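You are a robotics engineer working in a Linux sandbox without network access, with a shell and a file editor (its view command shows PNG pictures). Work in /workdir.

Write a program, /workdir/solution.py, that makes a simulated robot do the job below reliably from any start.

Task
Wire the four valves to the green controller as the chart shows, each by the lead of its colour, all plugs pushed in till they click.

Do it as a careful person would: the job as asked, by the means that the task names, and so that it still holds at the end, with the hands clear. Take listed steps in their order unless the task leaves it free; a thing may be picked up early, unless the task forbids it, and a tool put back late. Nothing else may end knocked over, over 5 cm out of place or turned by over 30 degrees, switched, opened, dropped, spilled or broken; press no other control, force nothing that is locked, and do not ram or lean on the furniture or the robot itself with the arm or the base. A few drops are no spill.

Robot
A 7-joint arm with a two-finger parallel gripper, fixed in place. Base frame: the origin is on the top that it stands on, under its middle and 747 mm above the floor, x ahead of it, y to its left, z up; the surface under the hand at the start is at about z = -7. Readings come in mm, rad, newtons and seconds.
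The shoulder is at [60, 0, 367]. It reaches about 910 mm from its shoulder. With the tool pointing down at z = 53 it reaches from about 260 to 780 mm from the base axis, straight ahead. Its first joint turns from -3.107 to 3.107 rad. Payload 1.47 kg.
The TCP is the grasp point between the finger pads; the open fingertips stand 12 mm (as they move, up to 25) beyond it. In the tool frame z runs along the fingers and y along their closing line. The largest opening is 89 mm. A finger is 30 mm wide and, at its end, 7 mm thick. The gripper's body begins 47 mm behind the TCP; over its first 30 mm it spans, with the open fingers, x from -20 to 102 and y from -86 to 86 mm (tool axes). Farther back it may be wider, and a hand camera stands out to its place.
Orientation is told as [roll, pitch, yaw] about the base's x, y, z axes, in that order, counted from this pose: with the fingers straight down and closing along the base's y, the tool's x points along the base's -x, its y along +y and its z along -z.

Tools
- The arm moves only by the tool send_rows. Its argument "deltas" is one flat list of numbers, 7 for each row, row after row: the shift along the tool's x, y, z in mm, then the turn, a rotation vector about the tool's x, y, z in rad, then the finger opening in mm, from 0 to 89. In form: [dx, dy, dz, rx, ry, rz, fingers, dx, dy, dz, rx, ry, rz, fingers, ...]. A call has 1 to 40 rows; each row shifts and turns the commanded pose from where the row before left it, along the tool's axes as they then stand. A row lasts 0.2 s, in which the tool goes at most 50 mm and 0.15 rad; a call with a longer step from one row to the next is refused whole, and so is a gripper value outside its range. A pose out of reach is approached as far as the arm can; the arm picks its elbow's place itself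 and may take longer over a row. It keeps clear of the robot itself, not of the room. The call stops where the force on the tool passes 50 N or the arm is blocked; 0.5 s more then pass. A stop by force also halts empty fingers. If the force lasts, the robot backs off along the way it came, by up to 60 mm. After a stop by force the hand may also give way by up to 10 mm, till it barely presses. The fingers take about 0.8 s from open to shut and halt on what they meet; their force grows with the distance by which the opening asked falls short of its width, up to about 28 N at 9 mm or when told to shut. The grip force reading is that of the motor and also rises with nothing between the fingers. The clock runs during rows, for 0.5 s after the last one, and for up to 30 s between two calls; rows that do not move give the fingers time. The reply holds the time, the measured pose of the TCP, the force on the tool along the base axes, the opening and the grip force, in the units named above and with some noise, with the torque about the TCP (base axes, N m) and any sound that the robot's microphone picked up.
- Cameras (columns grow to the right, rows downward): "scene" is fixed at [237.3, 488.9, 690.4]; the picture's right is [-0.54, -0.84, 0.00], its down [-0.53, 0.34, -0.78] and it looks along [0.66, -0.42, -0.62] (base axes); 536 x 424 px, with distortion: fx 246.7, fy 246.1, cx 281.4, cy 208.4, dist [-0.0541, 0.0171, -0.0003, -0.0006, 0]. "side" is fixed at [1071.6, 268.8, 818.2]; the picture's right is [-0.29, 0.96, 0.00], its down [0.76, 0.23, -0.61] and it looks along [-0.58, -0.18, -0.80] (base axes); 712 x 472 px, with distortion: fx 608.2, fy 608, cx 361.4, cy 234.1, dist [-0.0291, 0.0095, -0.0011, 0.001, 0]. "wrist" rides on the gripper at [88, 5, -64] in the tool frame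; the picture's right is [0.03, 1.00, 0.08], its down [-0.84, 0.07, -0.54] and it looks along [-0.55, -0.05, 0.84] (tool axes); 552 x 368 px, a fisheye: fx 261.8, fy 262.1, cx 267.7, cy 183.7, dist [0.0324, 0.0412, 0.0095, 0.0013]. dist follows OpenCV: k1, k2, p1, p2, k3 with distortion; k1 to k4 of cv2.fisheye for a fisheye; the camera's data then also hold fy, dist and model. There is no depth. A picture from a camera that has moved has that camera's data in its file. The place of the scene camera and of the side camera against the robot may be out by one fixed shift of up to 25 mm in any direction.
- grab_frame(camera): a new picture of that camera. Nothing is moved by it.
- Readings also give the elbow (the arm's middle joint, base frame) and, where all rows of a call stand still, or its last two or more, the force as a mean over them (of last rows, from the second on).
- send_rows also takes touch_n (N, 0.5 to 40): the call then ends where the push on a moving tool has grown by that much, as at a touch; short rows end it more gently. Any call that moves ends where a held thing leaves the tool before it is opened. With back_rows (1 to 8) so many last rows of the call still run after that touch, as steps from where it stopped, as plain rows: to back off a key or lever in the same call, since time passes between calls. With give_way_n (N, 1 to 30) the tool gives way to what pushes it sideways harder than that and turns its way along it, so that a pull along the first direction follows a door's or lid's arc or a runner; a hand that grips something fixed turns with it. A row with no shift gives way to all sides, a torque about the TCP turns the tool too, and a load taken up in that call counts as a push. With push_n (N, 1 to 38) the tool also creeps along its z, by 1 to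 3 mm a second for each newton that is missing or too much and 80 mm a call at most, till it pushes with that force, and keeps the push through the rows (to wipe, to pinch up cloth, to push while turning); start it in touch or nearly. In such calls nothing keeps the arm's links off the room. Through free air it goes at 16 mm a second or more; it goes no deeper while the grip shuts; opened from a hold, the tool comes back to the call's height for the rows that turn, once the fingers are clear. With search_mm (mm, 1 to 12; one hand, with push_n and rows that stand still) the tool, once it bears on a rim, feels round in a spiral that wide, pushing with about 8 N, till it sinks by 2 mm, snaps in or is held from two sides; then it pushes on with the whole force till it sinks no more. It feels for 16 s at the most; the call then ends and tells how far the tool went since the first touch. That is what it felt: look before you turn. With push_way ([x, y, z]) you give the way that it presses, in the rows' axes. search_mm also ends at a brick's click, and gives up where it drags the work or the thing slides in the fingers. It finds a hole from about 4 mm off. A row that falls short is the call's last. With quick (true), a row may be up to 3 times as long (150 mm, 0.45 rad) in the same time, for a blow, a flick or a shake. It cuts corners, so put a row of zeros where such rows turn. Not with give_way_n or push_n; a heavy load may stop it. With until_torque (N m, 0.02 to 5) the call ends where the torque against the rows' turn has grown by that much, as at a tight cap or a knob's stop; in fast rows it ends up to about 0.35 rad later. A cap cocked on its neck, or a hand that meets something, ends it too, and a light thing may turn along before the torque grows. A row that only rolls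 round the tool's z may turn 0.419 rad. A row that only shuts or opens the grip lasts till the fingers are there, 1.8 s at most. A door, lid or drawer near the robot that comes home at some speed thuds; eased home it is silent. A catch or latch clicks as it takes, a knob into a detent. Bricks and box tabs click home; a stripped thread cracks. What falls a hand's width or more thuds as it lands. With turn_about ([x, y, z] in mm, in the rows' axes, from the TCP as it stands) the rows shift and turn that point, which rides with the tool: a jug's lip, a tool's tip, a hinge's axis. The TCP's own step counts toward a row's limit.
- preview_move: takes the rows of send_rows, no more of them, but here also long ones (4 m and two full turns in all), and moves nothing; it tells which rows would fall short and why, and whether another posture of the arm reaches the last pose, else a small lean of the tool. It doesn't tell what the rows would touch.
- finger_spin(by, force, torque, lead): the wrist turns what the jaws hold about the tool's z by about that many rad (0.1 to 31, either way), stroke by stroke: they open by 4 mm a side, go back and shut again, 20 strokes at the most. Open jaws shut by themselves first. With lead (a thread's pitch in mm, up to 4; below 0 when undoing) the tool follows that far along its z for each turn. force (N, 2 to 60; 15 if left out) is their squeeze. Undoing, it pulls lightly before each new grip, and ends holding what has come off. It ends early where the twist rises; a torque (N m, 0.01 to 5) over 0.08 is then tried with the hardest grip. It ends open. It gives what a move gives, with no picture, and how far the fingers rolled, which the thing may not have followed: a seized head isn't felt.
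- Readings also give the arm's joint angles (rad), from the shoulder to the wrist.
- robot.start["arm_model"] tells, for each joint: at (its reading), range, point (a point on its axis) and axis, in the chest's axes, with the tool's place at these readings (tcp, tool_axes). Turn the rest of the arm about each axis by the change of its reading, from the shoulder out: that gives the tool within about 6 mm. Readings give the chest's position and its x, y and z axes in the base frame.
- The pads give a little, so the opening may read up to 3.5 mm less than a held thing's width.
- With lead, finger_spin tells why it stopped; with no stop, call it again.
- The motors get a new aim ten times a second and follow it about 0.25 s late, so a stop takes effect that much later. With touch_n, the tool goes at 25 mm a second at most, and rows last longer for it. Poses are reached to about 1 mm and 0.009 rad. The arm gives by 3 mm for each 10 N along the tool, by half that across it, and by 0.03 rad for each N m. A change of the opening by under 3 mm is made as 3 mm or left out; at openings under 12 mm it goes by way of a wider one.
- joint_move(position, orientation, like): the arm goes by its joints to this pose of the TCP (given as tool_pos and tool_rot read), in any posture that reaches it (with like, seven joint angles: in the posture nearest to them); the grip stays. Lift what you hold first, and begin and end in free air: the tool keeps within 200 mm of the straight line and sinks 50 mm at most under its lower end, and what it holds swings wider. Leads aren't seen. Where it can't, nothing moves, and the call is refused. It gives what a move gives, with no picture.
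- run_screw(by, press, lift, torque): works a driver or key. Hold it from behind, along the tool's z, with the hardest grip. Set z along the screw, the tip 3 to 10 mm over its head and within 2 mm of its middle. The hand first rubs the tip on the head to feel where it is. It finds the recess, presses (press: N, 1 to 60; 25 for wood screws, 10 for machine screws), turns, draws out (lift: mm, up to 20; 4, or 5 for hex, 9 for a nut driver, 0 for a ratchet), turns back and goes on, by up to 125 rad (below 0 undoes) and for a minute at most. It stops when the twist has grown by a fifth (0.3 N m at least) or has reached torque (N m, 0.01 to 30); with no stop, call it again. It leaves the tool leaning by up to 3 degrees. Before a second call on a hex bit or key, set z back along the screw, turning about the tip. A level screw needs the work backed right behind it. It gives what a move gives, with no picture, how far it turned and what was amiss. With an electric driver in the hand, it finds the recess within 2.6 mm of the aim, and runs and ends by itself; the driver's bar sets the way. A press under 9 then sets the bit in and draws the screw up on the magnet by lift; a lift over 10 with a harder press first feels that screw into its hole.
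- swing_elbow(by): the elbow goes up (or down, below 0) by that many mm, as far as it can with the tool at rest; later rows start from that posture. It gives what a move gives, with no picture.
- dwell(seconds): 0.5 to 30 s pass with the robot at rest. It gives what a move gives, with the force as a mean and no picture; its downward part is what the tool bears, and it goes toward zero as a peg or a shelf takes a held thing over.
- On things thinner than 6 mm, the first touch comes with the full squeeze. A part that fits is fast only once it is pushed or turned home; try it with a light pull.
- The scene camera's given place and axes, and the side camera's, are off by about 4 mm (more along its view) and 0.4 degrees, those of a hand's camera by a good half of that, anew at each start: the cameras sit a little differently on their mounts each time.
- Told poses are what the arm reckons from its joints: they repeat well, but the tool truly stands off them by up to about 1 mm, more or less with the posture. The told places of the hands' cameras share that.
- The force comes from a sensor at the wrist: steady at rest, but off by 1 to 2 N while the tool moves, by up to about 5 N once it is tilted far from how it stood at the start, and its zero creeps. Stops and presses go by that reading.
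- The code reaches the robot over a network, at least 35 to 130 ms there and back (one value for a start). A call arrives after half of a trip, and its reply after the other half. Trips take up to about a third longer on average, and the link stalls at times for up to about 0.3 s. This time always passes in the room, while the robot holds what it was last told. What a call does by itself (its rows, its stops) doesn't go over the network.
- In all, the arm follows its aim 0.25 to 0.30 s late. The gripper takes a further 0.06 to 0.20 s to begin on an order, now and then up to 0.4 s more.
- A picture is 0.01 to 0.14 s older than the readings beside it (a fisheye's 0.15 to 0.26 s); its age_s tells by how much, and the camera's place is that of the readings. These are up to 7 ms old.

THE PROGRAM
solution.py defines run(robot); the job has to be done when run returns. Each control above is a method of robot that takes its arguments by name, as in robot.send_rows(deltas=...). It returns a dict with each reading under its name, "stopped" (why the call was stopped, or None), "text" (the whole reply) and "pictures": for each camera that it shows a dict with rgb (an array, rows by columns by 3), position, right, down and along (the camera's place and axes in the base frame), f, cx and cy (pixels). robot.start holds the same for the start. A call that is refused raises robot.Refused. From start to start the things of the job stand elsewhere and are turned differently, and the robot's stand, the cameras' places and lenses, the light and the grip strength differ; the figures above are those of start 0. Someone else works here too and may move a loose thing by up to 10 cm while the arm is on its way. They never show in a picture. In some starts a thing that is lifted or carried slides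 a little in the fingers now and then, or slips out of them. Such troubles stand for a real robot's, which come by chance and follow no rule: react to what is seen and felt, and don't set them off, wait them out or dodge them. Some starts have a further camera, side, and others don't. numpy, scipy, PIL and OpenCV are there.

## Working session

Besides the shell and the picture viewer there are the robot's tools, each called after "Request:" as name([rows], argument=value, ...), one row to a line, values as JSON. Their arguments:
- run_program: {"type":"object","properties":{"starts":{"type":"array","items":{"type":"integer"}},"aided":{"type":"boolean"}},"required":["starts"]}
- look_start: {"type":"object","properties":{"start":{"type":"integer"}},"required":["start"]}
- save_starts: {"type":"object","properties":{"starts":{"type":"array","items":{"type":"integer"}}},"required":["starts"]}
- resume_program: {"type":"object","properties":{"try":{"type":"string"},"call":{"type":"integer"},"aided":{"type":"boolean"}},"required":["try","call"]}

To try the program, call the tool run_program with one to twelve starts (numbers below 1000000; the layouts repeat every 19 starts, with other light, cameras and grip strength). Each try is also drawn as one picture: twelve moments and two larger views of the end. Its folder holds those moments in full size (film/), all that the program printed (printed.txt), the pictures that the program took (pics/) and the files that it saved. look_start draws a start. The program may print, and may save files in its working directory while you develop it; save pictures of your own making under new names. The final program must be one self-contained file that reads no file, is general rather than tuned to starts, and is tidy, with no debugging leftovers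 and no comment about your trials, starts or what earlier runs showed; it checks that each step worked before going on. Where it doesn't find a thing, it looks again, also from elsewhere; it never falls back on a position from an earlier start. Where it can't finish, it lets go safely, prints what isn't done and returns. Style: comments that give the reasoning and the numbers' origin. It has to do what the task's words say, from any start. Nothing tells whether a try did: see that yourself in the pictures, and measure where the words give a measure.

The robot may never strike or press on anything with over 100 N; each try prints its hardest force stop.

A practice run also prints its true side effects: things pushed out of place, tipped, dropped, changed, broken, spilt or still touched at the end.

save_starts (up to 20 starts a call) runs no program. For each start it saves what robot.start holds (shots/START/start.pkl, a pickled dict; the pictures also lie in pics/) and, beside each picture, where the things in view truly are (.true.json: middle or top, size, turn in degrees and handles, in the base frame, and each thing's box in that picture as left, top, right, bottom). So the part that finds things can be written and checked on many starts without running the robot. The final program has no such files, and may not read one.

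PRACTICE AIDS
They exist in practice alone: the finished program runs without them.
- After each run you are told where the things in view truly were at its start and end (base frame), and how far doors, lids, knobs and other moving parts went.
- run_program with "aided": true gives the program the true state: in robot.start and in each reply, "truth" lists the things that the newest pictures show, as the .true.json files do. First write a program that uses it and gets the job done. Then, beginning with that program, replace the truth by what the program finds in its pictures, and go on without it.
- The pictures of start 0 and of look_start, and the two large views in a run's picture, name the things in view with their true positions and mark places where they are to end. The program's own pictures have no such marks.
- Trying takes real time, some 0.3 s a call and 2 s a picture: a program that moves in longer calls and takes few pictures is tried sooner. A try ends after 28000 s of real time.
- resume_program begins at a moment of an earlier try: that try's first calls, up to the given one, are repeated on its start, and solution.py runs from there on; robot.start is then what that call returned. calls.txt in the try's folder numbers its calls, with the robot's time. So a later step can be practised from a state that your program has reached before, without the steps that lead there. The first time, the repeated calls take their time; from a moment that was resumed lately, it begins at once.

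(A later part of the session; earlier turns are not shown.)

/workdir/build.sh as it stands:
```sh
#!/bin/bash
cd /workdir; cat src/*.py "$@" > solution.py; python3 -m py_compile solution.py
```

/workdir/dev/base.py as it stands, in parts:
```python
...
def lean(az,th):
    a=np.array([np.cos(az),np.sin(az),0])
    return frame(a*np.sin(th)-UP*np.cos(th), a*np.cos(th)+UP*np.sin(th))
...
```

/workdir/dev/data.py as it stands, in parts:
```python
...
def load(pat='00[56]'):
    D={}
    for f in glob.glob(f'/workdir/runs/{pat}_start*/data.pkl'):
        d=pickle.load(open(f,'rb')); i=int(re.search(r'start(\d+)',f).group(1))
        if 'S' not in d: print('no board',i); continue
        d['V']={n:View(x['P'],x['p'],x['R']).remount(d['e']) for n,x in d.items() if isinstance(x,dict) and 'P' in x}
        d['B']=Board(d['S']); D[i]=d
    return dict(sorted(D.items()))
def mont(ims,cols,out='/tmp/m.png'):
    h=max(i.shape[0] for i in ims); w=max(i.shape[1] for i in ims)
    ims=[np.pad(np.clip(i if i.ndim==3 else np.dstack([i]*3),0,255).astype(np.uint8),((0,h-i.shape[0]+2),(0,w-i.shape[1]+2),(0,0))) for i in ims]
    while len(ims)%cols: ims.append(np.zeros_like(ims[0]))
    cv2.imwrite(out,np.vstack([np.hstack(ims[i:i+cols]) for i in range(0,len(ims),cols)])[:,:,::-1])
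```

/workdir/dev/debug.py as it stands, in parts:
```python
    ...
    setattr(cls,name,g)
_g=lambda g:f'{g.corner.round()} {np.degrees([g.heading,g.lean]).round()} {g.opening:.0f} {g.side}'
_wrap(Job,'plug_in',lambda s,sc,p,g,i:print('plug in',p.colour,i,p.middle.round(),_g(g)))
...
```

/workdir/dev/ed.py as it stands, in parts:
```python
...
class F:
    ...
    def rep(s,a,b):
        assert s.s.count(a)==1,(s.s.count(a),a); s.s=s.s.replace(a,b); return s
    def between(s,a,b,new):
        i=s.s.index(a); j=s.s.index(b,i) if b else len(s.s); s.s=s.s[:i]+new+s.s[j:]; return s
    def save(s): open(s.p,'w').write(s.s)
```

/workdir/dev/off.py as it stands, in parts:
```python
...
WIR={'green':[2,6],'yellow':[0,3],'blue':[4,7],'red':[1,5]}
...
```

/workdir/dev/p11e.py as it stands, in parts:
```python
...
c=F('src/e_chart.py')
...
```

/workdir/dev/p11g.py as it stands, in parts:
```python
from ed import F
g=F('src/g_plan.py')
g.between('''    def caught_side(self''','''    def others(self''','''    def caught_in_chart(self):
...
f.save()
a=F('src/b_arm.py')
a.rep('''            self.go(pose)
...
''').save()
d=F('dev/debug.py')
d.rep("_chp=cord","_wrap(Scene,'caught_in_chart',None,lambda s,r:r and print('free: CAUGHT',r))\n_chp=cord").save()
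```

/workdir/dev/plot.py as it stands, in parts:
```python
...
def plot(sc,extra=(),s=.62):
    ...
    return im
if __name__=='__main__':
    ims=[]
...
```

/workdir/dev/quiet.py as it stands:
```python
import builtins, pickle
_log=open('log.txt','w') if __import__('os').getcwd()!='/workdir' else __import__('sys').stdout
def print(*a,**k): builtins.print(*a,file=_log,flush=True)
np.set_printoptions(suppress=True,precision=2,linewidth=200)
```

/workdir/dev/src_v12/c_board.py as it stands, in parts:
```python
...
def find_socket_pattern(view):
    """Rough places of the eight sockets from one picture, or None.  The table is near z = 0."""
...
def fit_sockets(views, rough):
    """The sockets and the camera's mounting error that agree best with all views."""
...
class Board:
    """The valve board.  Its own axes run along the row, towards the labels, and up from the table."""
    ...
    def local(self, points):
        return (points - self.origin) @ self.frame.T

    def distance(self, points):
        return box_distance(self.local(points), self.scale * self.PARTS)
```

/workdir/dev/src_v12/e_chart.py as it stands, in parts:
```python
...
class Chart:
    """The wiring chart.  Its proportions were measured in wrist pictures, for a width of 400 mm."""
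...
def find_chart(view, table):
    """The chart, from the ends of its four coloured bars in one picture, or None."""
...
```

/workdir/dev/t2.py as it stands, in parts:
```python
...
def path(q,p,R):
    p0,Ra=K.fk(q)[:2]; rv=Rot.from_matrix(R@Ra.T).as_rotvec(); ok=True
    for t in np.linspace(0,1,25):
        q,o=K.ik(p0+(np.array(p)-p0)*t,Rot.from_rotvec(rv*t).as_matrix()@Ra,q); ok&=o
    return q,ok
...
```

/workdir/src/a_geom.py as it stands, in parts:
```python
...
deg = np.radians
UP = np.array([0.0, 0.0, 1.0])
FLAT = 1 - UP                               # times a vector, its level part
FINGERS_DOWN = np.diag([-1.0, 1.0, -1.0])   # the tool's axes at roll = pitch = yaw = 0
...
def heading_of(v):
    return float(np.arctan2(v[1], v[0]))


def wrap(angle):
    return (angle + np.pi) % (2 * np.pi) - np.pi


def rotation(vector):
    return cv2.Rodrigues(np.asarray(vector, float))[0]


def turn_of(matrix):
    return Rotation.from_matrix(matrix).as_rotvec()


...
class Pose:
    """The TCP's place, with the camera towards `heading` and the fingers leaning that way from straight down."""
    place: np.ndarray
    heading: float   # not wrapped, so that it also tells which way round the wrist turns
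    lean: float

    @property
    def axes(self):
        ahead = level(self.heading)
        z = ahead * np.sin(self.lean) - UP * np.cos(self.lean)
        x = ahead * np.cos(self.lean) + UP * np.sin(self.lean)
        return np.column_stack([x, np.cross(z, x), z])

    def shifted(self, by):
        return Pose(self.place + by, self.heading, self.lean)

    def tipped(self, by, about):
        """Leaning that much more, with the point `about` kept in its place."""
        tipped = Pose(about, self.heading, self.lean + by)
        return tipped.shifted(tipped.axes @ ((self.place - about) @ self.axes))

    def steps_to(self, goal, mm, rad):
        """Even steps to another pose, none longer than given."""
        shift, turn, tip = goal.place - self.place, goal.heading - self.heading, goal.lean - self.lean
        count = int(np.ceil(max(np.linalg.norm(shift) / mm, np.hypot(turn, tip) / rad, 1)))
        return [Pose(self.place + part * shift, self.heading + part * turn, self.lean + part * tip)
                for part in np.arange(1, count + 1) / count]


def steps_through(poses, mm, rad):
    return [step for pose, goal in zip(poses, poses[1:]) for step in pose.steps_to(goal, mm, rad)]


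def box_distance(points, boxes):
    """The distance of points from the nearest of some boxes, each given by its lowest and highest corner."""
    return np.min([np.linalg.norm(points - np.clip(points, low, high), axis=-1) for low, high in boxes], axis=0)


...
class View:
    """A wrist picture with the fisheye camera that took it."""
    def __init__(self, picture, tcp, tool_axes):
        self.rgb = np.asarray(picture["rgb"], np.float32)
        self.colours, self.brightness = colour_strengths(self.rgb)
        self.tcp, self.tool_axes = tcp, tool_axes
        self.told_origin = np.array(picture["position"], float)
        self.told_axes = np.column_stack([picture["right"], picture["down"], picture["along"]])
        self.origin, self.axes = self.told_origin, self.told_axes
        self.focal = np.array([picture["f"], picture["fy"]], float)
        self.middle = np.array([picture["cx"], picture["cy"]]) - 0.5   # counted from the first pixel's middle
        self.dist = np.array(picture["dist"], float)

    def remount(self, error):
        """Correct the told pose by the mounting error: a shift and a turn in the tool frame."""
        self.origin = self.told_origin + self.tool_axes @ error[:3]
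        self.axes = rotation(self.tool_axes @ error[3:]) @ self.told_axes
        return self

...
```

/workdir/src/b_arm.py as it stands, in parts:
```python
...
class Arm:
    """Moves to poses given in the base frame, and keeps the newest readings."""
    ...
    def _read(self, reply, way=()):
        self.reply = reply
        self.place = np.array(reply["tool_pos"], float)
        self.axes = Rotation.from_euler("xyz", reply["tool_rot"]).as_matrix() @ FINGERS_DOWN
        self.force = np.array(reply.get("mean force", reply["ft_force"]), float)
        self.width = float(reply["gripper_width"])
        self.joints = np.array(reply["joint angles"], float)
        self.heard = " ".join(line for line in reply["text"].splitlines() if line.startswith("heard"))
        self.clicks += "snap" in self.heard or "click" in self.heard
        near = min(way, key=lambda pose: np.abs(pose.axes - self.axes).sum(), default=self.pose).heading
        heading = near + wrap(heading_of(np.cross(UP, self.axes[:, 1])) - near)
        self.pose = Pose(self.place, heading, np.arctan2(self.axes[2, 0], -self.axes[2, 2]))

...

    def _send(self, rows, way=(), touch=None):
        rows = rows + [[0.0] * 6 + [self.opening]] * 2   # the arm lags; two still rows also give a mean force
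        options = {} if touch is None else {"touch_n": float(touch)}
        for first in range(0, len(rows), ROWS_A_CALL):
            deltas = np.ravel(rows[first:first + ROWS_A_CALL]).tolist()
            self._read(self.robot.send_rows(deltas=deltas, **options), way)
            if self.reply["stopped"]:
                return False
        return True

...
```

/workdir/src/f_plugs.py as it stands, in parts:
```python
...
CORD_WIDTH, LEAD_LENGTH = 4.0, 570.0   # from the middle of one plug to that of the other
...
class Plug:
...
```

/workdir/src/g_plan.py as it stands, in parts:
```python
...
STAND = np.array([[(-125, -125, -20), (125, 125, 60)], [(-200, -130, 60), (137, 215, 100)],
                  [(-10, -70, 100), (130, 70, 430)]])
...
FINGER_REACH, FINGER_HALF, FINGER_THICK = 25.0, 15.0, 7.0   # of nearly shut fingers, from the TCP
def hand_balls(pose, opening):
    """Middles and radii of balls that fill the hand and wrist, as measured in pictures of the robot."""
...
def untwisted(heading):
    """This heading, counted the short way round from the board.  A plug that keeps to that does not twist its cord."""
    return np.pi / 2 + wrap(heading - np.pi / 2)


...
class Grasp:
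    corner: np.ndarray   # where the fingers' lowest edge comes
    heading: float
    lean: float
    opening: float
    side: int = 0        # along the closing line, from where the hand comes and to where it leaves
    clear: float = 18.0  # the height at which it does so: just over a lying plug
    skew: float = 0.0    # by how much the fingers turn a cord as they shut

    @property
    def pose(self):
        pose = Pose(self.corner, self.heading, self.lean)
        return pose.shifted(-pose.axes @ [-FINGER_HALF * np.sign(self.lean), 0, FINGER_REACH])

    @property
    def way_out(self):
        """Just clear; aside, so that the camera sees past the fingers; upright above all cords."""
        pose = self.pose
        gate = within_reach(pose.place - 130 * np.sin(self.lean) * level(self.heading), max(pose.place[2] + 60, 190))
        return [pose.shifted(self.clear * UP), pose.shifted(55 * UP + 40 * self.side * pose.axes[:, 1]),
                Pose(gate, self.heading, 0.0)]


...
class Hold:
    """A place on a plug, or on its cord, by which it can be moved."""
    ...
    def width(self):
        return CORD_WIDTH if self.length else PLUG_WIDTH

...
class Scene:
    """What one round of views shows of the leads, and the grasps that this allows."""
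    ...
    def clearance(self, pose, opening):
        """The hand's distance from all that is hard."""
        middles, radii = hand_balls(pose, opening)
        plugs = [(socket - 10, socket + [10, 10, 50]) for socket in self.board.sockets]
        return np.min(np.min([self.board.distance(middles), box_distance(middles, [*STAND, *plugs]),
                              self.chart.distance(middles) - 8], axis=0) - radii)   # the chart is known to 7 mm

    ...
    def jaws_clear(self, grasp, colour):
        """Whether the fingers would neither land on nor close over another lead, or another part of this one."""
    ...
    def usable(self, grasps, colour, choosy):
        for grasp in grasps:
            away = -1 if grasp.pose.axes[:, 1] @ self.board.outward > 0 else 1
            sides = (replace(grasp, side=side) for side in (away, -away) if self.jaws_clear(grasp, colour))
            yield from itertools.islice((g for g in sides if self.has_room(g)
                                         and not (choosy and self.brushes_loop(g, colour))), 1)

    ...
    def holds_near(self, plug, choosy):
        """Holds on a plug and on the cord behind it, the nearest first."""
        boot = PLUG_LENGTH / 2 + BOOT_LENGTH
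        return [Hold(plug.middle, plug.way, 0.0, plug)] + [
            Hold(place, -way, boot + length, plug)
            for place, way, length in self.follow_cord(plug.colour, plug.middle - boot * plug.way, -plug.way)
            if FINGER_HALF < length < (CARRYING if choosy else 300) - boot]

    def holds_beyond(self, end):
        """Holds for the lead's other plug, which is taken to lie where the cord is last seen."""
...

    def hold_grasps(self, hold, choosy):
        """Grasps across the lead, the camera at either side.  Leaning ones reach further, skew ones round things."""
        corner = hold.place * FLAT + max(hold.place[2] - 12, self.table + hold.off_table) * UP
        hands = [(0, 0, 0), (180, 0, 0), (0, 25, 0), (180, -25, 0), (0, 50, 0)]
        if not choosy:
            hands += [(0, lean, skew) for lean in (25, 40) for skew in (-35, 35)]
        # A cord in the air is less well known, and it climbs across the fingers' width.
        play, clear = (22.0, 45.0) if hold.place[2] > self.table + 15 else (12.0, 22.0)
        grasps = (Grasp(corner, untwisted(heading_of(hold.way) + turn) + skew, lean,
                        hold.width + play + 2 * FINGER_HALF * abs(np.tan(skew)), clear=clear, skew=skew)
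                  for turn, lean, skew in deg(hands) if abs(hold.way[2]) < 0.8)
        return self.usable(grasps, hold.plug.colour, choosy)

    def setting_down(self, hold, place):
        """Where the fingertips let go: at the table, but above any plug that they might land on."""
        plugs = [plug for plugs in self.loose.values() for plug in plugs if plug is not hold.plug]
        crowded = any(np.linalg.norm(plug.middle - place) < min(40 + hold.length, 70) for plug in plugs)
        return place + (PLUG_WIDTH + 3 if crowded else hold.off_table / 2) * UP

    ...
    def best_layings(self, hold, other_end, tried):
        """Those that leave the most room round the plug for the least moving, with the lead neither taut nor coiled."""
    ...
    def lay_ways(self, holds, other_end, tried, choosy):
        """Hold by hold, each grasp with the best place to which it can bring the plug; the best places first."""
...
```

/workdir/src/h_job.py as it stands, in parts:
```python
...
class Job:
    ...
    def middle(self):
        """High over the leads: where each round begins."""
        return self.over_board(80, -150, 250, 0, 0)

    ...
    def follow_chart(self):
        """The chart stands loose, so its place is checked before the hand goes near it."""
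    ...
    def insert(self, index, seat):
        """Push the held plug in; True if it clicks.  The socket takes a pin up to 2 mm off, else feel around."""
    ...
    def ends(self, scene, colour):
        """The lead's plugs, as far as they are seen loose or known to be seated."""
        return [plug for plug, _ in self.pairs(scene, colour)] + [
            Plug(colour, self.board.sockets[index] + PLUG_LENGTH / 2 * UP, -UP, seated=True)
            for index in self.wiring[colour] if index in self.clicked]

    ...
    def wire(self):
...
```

View /workdir/runs/051_start9024/film.png

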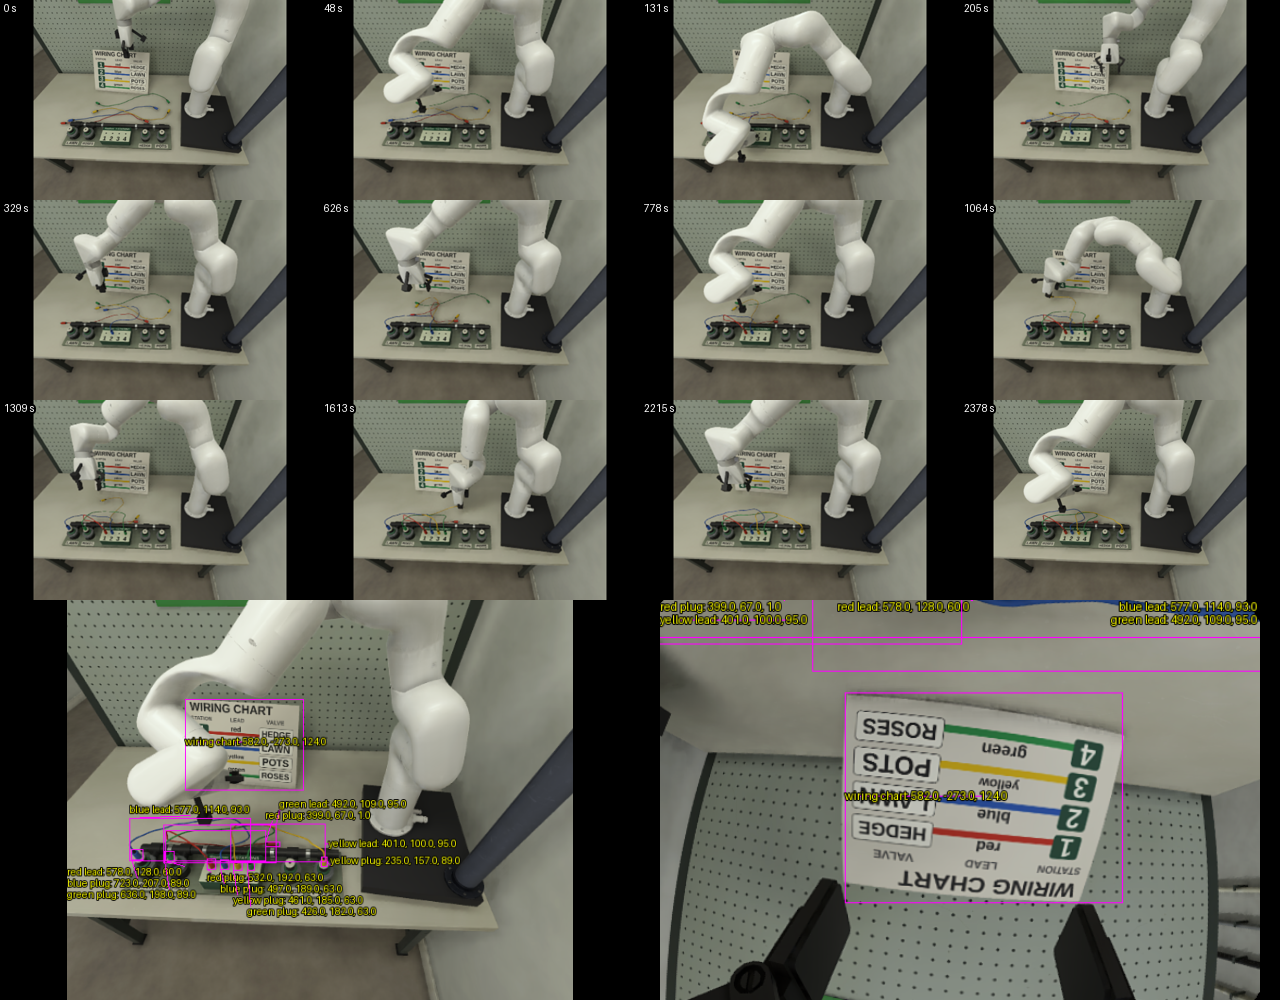

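```bash
cd /workdir/dev && cat > clean.py <<'E'
"""Scenes of a run without debug files, from its pics."""
from plot import *
import json,os
class Clean:
    def __init__(s,run):
        s.d=f'/workdir/runs/{run}/pics'; s.N=sorted(int(os.path.basename(f).split('_')[0]) for f in glob.glob(s.d+'/*_wrist.json'))
        s.J={n:json.load(open(f'{s.d}/{n:03d}_wrist.json')) for n in s.N}
        ax=lambda j:np.column_stack([j['right'],j['down'],j['along']])
        if s.N[0]==0: s.N=s.N[1:]
        M=Pose(np.zeros(3),np.pi/2,deg(8)).axes.T@ax(s.J[s.N[0]])
        s.R={n:ax(s.J[n])@M.T for n in s.N}; s.p={n:np.array(s.J[n]['position'])-s.R[n]@[88,5,-64] for n in s.N}; s.e=np.zeros(6)
        S,s.e=fit_sockets([s.view(n) for n in s.N[1:8]],find_socket_pattern(s.view(s.N[0]))); s.B=Board(S)
        s.chart=find_chart(s.view(s.N[8]),s.B.origin[2])
        s.lean={n:np.degrees(np.arctan2(s.R[n][2,0],-s.R[n][2,2])) for n in s.N}; s.rounds=[]
        for n in s.N[8:]:
            if s.lean[n]<-44 and s.p[n][2]>200: s.rounds.append(([],[]))
            else: s.rounds[-1][not(s.p[n][2]>225 and s.lean[n]>15)].append(n)
        s.rounds=[r for r in s.rounds if r[0]]
    def view(s,n): return View(dict(s.J[n],rgb=cv2.imread(f'{s.d}/{n:03d}_wrist.png')[:,:,::-1]),s.p[n],s.R[n]).remount(s.e)
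    def fake(s,k,clicked=()):
        J=Job.__new__(Job); J.board=s.B; J.chart=s.chart; J.wiring=WIR; J.clicked=set(clicked); J.tried=defaultdict(list)
        return J,Scene([s.view(n) for n in s.rounds[k][0]],s.B,s.chart,s.B.origin[2])
if __name__=='__main__':
    C=Clean(sys.argv[1])
    if len(sys.argv)==2:
        for k,(sv,rest) in enumerate(C.rounds[:22]):
            J,sc=C.fake(k); print(k,sv[0],' '.join(f"{c[0]}{p.middle.round().astype(int).tolist()}{round(np.degrees(heading_of(p.way)))}" for c,P in sc.loose.items() for p in P).replace(', ',','),'|',len(rest),rest and (C.p[rest[0]].round().astype(int).tolist(),round(C.lean[rest[0]])))
    else:
        ims=[]
        for k in sys.argv[3].split(','):
            im=plot(C.fake(int(k))[1]); cv2.putText(im,k,(3,12),0,.4,(255,255,255)); ims.append(im)
        mont(ims,int(sys.argv[2]))
E
python3 clean.py 051_start9024
```

```text
0 45 r[339,55,2]164 r[848,138,2]11 y[693,28,2]37 y[209,-44,2]-110 g[707,-46,2]-22 g[219,-128,2]128 b[295,-55,2]157 b[815,114,2]22 | 3 ([324, -33, 80], 50)
1 151 r[339,55,2]164 r[849,138,3]11 y[710,44,2]-13 y[208,-44,2]-111 g[707,-46,2]-22 g[218,-128,2]127 b[825,119,2]18 | 1 ([797, 73, 81], 25)
2 191 r[339,55,2]165 r[849,138,2]11 y[688,-4,2]29 y[206,-45,2]-117 g[707,-46,2]-22 g[219,-127,2]128 b[667,9,2]16 | 1 ([650, -32, 77], 0)
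3 230 r[339,55,2]165 r[849,138,2]10 y[689,-4,2]31 y[206,-45,2]-115 g[707,-46,2]-21 g[219,-127,2]128 b[627,4,2]17 | 3 ([620, -32, 80], 57)
4 310 r[339,55,2]166 r[848,138,2]11 y[402,22,2]-118 y[699,-22,2]77 g[711,-46,4]-16 g[218,-127,2]128 | 1 ([655, 58, 76], 0)
5 348 r[404,58,4]-153 r[679,106,6]48 y[405,27,3]-115 y[702,-22,2]70 g[711,-46,4]-16 g[219,-127,2]128 | 1 ([670, 27, 102], 0)
6 385 r[405,60,4]-167 r[695,54,2]12 y[405,27,3]-115 y[702,-22,2]71 g[712,-46,4]-15 g[218,-128,2]128 | 3 ([683, 17, 79], 57)
7 445 r[404,66,3]-172 y[404,29,3]-114 y[701,-22,2]71 g[711,-46,3]-15 g[218,-128,2]128 | 1 ([735, -28, 89], 25)
8 484 r[404,66,3]-172 y[404,30,3]-114 y[708,6,2]57 g[712,-46,2]-14 g[218,-128,2]128 | 3 ([685, -74, 80], 57)
9 546 r[404,66,3]-172 y[404,30,3]-115 y[777,-68,2]26 g[322,-95,2]-149 | 3 ([363, -127, 79], 57)
10 606 r[403,65,6]-177 y[404,30,3]-115 y[778,-68,2]27 | 1 ([797, -96, 88], 25)
11 659 r[404,66,3]-172 y[404,30,3]-115 y[756,-67,2]25 | 1 ([774, -96, 88], 25)
12 697 r[404,66,4]-172 y[404,30,3]-115 y[785,-6,2]46 | 1 ([813, -26, 89], 25)
13 734 r[404,66,3]-172 y[404,31,3]-116 y[749,10,2]58 | 1 ([780, -3, 89], 25)
14 772 r[404,66,3]-172 y[404,31,3]-116 y[679,-78,2]32 | 1 ([699, -104, 83], 0)
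15 810 r[404,66,3]-171 y[404,31,3]-116 y[659,-106,2]19 | 1 ([672, -137, 83], 0)
16 848 r[403,65,5]-177 y[404,31,3]-116 y[794,17,2]51 | 3 ([810, -16, 82], 43)
17 921 r[404,65,5]-178 y[401,31,3]-125 | 1 ([429, 13, 83], 0)
18 960 r[404,66,3]-177 y[389,-24,3]-174 | 3 ([409, -69, 82], 52)
19 1018 r[405,67,2]-174 | 0 []
20 1037 r[405,67,3]-176 | 0 []
21 1057 r[405,67,3]-175 | 0 []
```

```bash
cd /workdir/dev && python3 clean.py 051_start9024 3 4,7,20 && cat > /tmp/w.py <<'E'
import sys; sys.path.insert(0,'/workdir/dev')
from clean import *
def worst(sc,pose,op):
    m,r=hand_balls(pose,op); plugs=[(s-10,s+[10,10,50]) for s in sc.board.sockets]
    D=np.array([sc.board.distance(m),box_distance(m,[*STAND,*plugs]),sc.chart.distance(m)-8])-r
    i,j=np.unravel_index(D.argmin(),D.shape); return f"{D.min():.0f}{'BSC'[i]}{((m[j]-pose.place)@pose.axes).round().astype(int).tolist()}"
C=Clean('051_start9024')
for k,cl in ((7,[4,7,5]),(20,[0,2,3,4,5,6,7])):
    J,sc=C.fake(k,cl); p=sc.loose['red'][0]; oe=J.ends(sc,'red')[-1]; print(k,sc.board.local(p.middle))
    for h in sc.holds_near(p,False)[::2]:
        g=Grasp(h.place*FLAT+max(h.place[2]-12,sc.table+h.off_table)*UP,heading_of(h.way),0,h.width+12)
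        print(' ',sc.board.local(h.place).round(),round(h.length),worst(sc,g.pose,g.opening),'jaws',sc.jaws_clear(g,'red'),'n',len(list(sc.hold_grasps(h,False))),len(sc.best_layings(h,oe,[])))
    print([(sc.board.local(h.place).round().astype(int).tolist(),round(h.length),len(list(sc.hold_grasps(h,False))),len(sc.best_layings(h,oe,[]))) for h in sc.holds_beyond(oe)[::3]])
E
python3 /tmp/w.py
```

```text
7 [ -87.45 -112.77    8.72]
  [ -87. -113.    9.] 0 -0B[-7, 24, -21] jaws False n 0 12
  [ -41. -108.    2.] 51 -4B[-7, 19, -21] jaws False n 0 12
  [ -12. -103.    2.] 79 -8B[-7, 19, -21] jaws False n 0 12
  [  15. -100.    2.] 106 -9B[-7, 19, -21] jaws False n 0 12
  [ 57. -93.   2.] 150 -9B[-7, 19, -21] jaws False n 0 12
  [ 83. -87.  22.] 184 -6B[-7, 16, -5] jaws True n 0 12
  [110. -81.  31.] 213 -4B[-7, 16, -5] jaws True n 0 12
  [136. -77.  38.] 241 -10B[-7, 34, -36] jaws True n 0 4
  [161. -73.  53.] 270 -4B[-7, 19, -21] jaws True n 0 0
  [186. -71.  64.] 297 -1B[-7, 16, -5] jaws True n 0 0
[]
20 [ -86.33 -111.16    8.11]
  [ -86. -111.    8.] 0 -1B[7, 24, -21] jaws True n 0 12
  [ -27. -105.    2.] 61 -7B[-7, 19, -21] jaws True n 0 12
  [  -0. -102.    2.] 89 -9B[-7, 19, -21] jaws True n 0 12
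  [ 23. -99.   2.] 112 -9B[-7, 19, -21] jaws True n 0 12
  [ 52. -95.   2.] 141 -9B[-7, 19, -21] jaws True n 0 12
  [ 80. -90.  31.] 182 -4B[-7, 16, -5] jaws True n 0 12
  [113. -82.  23.] 221 -6B[-7, 16, -5] jaws True n 0 11
  [136. -77.  38.] 249 -10B[-7, 34, -36] jaws True n 0 2
  [156. -76.  55.] 279 -4B[-12, 12, 22] jaws False n 0 0
[([-61, -111, 2], 38, 0, 12), ([-13, -101, 2], 88, 0, 12), ([37, -98, 2], 138, 0, 12), ([75, -90, 28], 188, 0, 12), ([118, -80, 26], 237, 0, 8), ([149, -78, 53], 281, 0, 0), ([189, -70, 64], 322, 0, 0), ([187, -67, 107], 372, 0, 0)]
```

View /tmp/m.png

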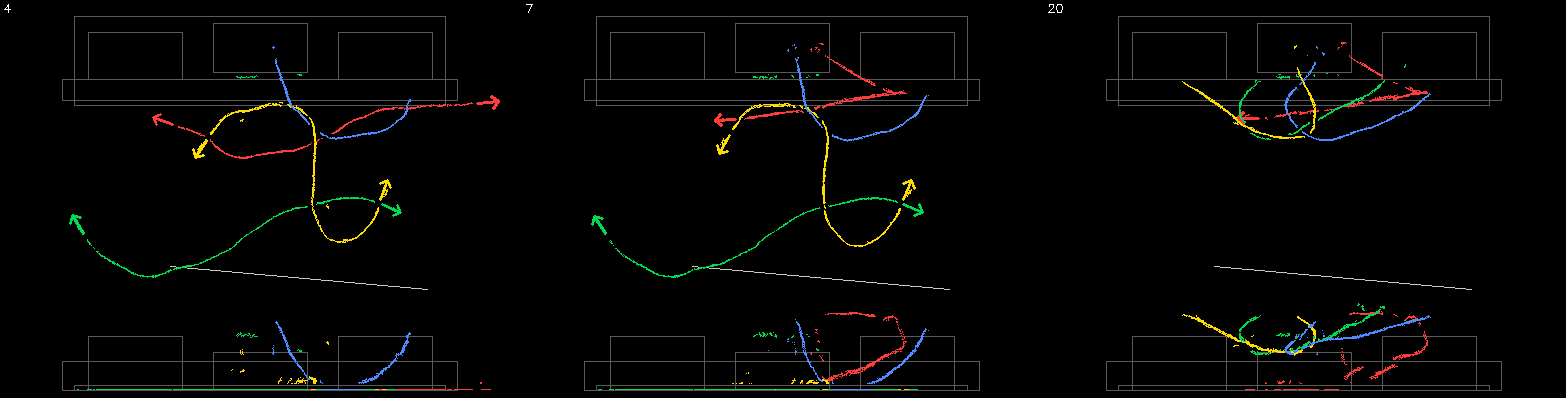

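```bash
cd /workdir/dev && cat > /tmp/e.py <<'E'
import sys; sys.path.insert(0,'/workdir/dev')
from ed import *
a=F('src/a_geom.py')
a.rep('''    lean: float

''','''    lean: float
    tilt: float = 0.0   # sideways, about the tool's x

''')
a.rep('''        return np.column_stack([x, np.cross(z, x), z])
''','''        return np.column_stack([x, np.cross(z, x), z]) @ rotation([self.tilt, 0, 0])
''')
a.rep('return Pose(self.place + by, self.heading, self.lean)','return replace(self, place=self.place + by)')
a.rep('tipped = Pose(about, self.heading, self.lean + by)','tipped = replace(self, place=about, lean=self.lean + by)')
a.between('        shift, turn, tip = goal.place','\n\ndef steps_through','''        angles = np.array([self.heading, self.lean, self.tilt])
        shift, turns = goal.place - self.place, [goal.heading, goal.lean, goal.tilt] - angles
        count = int(np.ceil(max(np.linalg.norm(shift) / mm, (np.hypot(*turns[:2]) + abs(turns[2])) / rad, 1)))
        return [Pose(self.place + part * shift, *(angles + part * turns)) for part in np.arange(1, count + 1) / count]
''').save()
b=F('src/b_arm.py')
b.between('        heading = near + wrap(','    def _send','''        rise = self.axes[2]   # of the tool's x, y and z
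        self.pose = Pose(self.place, near + wrap(heading_of(self.axes[:, 0]) - near),
                         np.arcsin(rise[0]), np.arctan2(-rise[1], -rise[2]))

    def _rows(self, way):
        return [[*(last.axes.T @ (pose.place - last.place)), *turn_of(last.axes.T @ pose.axes), self.opening]
                for last, pose in zip([self.pose, *way], way)]

''').save()
g=F('src/g_plan.py')
g.rep('''    skew: float = 0.0    # by how much the fingers turn a cord as they shut
''','''    skew: float = 0.0    # by how much the fingers turn a cord as they shut
    tilt: float = 0.0
''').rep('pose = Pose(self.corner, self.heading, self.lean)','pose = Pose(self.corner, self.heading, self.lean, self.tilt)')
g.between('    def hold_grasps(self, hold, choosy):','    def setting_down','''    def hold_grasps(self, hold, choosy):
        """Grasps across the lead, with the camera at either side.  Leaning ones reach further, skew ones round
        things, and tilted ones close up to the board; but those cannot get down to a cord on the table."""
        corner = hold.place * FLAT + max(hold.place[2] - 12, self.table + hold.off_table) * UP
        hands = [(0, 0, 0, 0), (180, 0, 0, 0), (0, 25, 0, 0), (180, -25, 0, 0), (0, 50, 0, 0)]
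        if not choosy:
            hands += itertools.product([0], (25, 40), (-35, 35), [0])
        if not choosy and corner[2] > self.table + CORD_WIDTH:
            hands += itertools.product((0, 180), [0], [0], (-14, 14, -20, 20))
        # A cord in the air is less well known, and it climbs across the fingers' width.
        play, clear = (22.0, 45.0) if hold.place[2] > self.table + 15 else (12.0, 22.0)
        grasps = (Grasp(corner, untwisted(heading_of(hold.way) + turn) + skew, lean,
                        hold.width + play * (0.6 if tilt else 1) + 2 * FINGER_HALF * abs(np.tan(skew)),
                        clear=clear, skew=skew, tilt=tilt)
                  for turn, lean, skew, tilt in deg(hands) if abs(hold.way[2]) < 0.8)
        return self.usable(grasps, hold.plug.colour, choosy)

''').save()
F('dev/debug.py').rep("np.degrees([g.heading,g.lean]).round()} {g.opening:.0f} {g.side}'","np.degrees([g.heading,g.lean]).round()} {g.opening:.0f} {g.side}'+(f' TILT {np.degrees(g.tilt):.0f}' if g.tilt else '')").save()
E
python3 /tmp/e.py; cat > /tmp/w2.py <<'E'
import sys; sys.path.insert(0,'/workdir/dev')
from clean import *
rng=np.random.default_rng(0); worst=0
for _ in range(200):
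    P=Pose(np.zeros(3),rng.uniform(-2,5),rng.uniform(-1.2,1.2),rng.uniform(-.4,.4)); A=Arm.__new__(Arm); A.pose=P; A.clicks=0
    A._read({'tool_pos':[0,0,0],'tool_rot':Rotation.from_matrix(P.axes@FINGERS_DOWN).as_euler('xyz'),'ft_force':[0]*3,'gripper_width':0,'joint angles':[0]*7,'text':''})
    worst=max(worst,abs(A.pose.heading-P.heading)+abs(A.pose.lean-P.lean)+abs(A.pose.tilt-P.tilt))
print('round trip',worst)
C=Clean('051_start9024')
for k,cl in ((7,[4,7,5]),(19,[0,2,3,4,5,6,7]),(20,[0,2,3,4,5,6,7])):
    J,sc=C.fake(k,cl); p=sc.loose['red'][0]; oe=J.ends(sc,'red')[-1]
    for h,l,g,poses,d in itertools.islice(sc.lay_ways(sc.holds_near(p,False),oe,J.tried,False),2):
        print(k,round(h.length),np.degrees([g.heading,g.lean,g.tilt]).round(),g.opening,sc.clearance(g.pose,g.opening).round(1),sc.board.local(l.plug.middle).round())
for dy in (2,4,6,8,10,12):
    q=Plug('red',p.middle+dy*sc.board.outward,p.way); sc.cords['red']=sc.cords['red'][:0]
    print(sc.board.local(q.middle)[1].round(),[round(np.degrees(g.tilt)) for g in sc.hold_grasps(Hold(q.middle,q.way,0.,q),False)])
E
python3 /tmp/w2.py; sed -n '1012,1016p;1030,1037p' ../runs/051_start9024/calls.txt; cat t_resume.py
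```

```text
round trip 2.275957200481571e-15
19 0 [186.   0. -14.] 20.799999999999997 5.9 [-110. -200.    7.]
19 0 [186.   0. -20.] 20.799999999999997 7.3 [-110. -200.    7.]
20 0 [184.   0. -14.] 20.799999999999997 5.6 [-110. -200.    7.]
20 0 [184.   0. -20.] 20.799999999999997 6.9 [-110. -200.    7.]
-109.0 [-14, -20, 14, 20]
-107.0 [-14, -20, 14, 20]
-105.0 [-20, 20]
-103.0 [-20, 20]
-101.0 [-20, 20]
-99.0 []
1012 1837.8 s send_rows
1013 1838.9 s dwell
1014 1839.0 s grab_frame
1015 1840.9 s send_rows
1016 1842.0 s dwell
1030 1861.2 s grab_frame
1031 1864.2 s send_rows
1032 1865.3 s dwell
1033 1865.4 s grab_frame
1034 1867.3 s send_rows
1035 1868.4 s dwell
1036 1868.5 s grab_frame
1037 1870.4 s send_rows

def _do(self):
    import glob,re
    t=self.arm.reply['time_s']; best=[]
    for d in glob.glob('/workdir/runs/'+RESUMED+'*'):
        for m in re.finditer(r'SURVEY call (\d+) t ([\d.]+) (\[.*\])',open(d+'/log.txt').read()): best.append((abs(float(m[2])-t),d,eval(m[3])))
    _,d,clicked=min(b for b in best if len(b[2])==NCLICKED); print('resumed',d,t,clicked)
    j=pickle.load(open(d+'/job.pkl','rb')); self.board=Board(j['S']); self.arm.mount_error=j['e']; self.wiring=j['wiring']; self.table_heights=[self.board.origin[2]]
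    r=pickle.load(open(d+'/v009.pkl','rb')); self.chart=self.chart_at_first=find_chart(View(r['P'],r['p'],r['R']).remount(r['e']),self.board.origin[2])
    self.arm.pose=replace(self.arm.pose,heading=untwisted(self.arm.pose.heading))
    self.clicked=set(clicked); self.caught['blue']=-1
    self.wire(); self.follow_chart(); self.slide_chart_back()
Job.do=_do
RESUMED,NCLICKED,MOST_ROUNDS='041',7,5
```

```bash
cd /workdir/dev && cat > mkresume.py <<'E'
from clean import *
C=Clean(sys.argv[1]); ch=C.chart
open('/workdir/dev/t_clean.py','w').write(f'''

def _do(self):
    self.board=Board(np.array({C.B.sockets.tolist()})); self.arm.mount_error=np.array({C.e.tolist()}); self.wiring={WIR}; self.table_heights=[self.board.origin[2]]
    self.chart=self.chart_at_first=Chart({ch.foot[0]},{ch.foot[1]},{heading_of(ch.front)},{ch.scale},{ch.foot[2]}); self.chart.colours={ch.colours}
    self.arm.pose=replace(self.arm.pose,heading=untwisted(self.arm.pose.heading)); self.clicked=set({sys.argv[2]})
    self.wire(); self.follow_chart()
Job.do=_do
MOST_ROUNDS={sys.argv[3]}
''')
E
python3 mkresume.py 051_start9024 "[0,2,3,4,5,6,7]" 8; cd ..; ./build.sh dev/quiet.py dev/debug.py dev/t_clean.py
```

```text
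(no output)
```

Request:
resume_program(try="051_start9024", call=1011, aided=true)

```text
start 9024: the program ran to its end; ended at 2040 s after 111 calls; force stops 0; side effects: none; picture: runs/052_start9024/film.png
truly, at the start (base frame, mm): red lead middle [591.0, 68.0, -3.0]; red plug middle [852.0, 140.0, 1.0], turned 101.0 degrees; red plug middle [334.0, 56.0, 1.0], turned 80.0 degrees; blue lead middle [554.0, 14.0, -3.0]; blue plug middle [818.0, 115.0, 1.0], turned 115.0 degrees; blue plug middle [291.0, -54.0, 1.0], turned -118.0 degrees; yellow lead middle [439.0, 8.0, -3.0]; yellow plug middle [698.0, 31.0, 1.0], turned 131.0 degrees; yellow plug middle [208.0, -47.0, 1.0], turned 159.0 degrees; green lead middle [456.0, -121.0, -3.0]; green plug middle [711.0, -47.0, 1.0], turned -117.0 degrees; green plug middle [216.0, -123.0, 1.0], turned -146.0 degrees; wiring chart middle [582.0, -273.0, 124.0], turned -179.0 degrees
truly, at the end (base frame, mm): red lead middle [478.0, 117.0, 87.0]; red plug middle [532.0, 192.0, 63.0], turned 73.0 degrees; red plug middle [323.0, 167.0, 89.0], turned 164.0 degrees; blue lead middle [583.0, 118.0, 78.0]; blue plug middle [723.0, 207.0, 89.0], turned -25.0 degrees; blue plug middle [497.0, 189.0, 63.0], turned 92.0 degrees; yellow lead middle [397.0, 107.0, 77.0]; yellow plug middle [462.0, 185.0, 63.0], turned -89.0 degrees; yellow plug middle [236.0, 157.0, 89.0], turned 141.0 degrees; green lead middle [493.0, 119.0, 82.0]; green plug middle [636.0, 198.0, 89.0], turned -85.0 degrees; green plug middle [426.0, 182.0, 63.0], turned 124.0 degrees; wiring chart middle [582.0, -273.0, 124.0], turned -179.0 degrees
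```

```bash
cd /workdir && grep -vE '^   push|\[v|in hand' runs/052_start9024/log.txt | cut -c1-120; cp -r src dev/src_v13; ./build.sh dev/quiet.py dev/debug.py
python3 -c "print([(s,s%19) for s in (75,94,90,109,74,70,67,53)])"
```

```text
SURVEY call 5 t 1842.2 [0, 2, 3, 4, 5, 6, 7]
  loose {'r': [(405, 67, 3, -175)], 'y': [], 'g': [], 'b': []}
lay? red 6 True
lay? red 17 False
  approach [405.  67.   2.] [185.   0.] 21 -1 TILT -14
  closed [405.  67.   2.] [185.   0.] 21 -1 TILT -14 -3.4 14.4
laid out [390. -23.   2.]
SURVEY call 40 t 1913.2 [0, 2, 3, 4, 5, 6, 7]
  loose {'r': [(388, -22, 2, -166)], 'y': [], 'g': [], 'b': []}
plug in red 1 [388. -22.   2.] [397. -20.  -5.] [194.  50.] 26 -1
  approach [397. -20.  -5.] [194.  50.] 26 -1
  closed [397. -20.  -5.] [195.  50.] 26 -1 -0.2 14.4
  -> home
FILLED [1. 1. 1. 1. 1. 1. 1. 1.]
All eight plugs have clicked and are seen in their sockets.
[(75, 18), (94, 18), (90, 14), (109, 14), (74, 17), (70, 13), (67, 10), (53, 15)]
```

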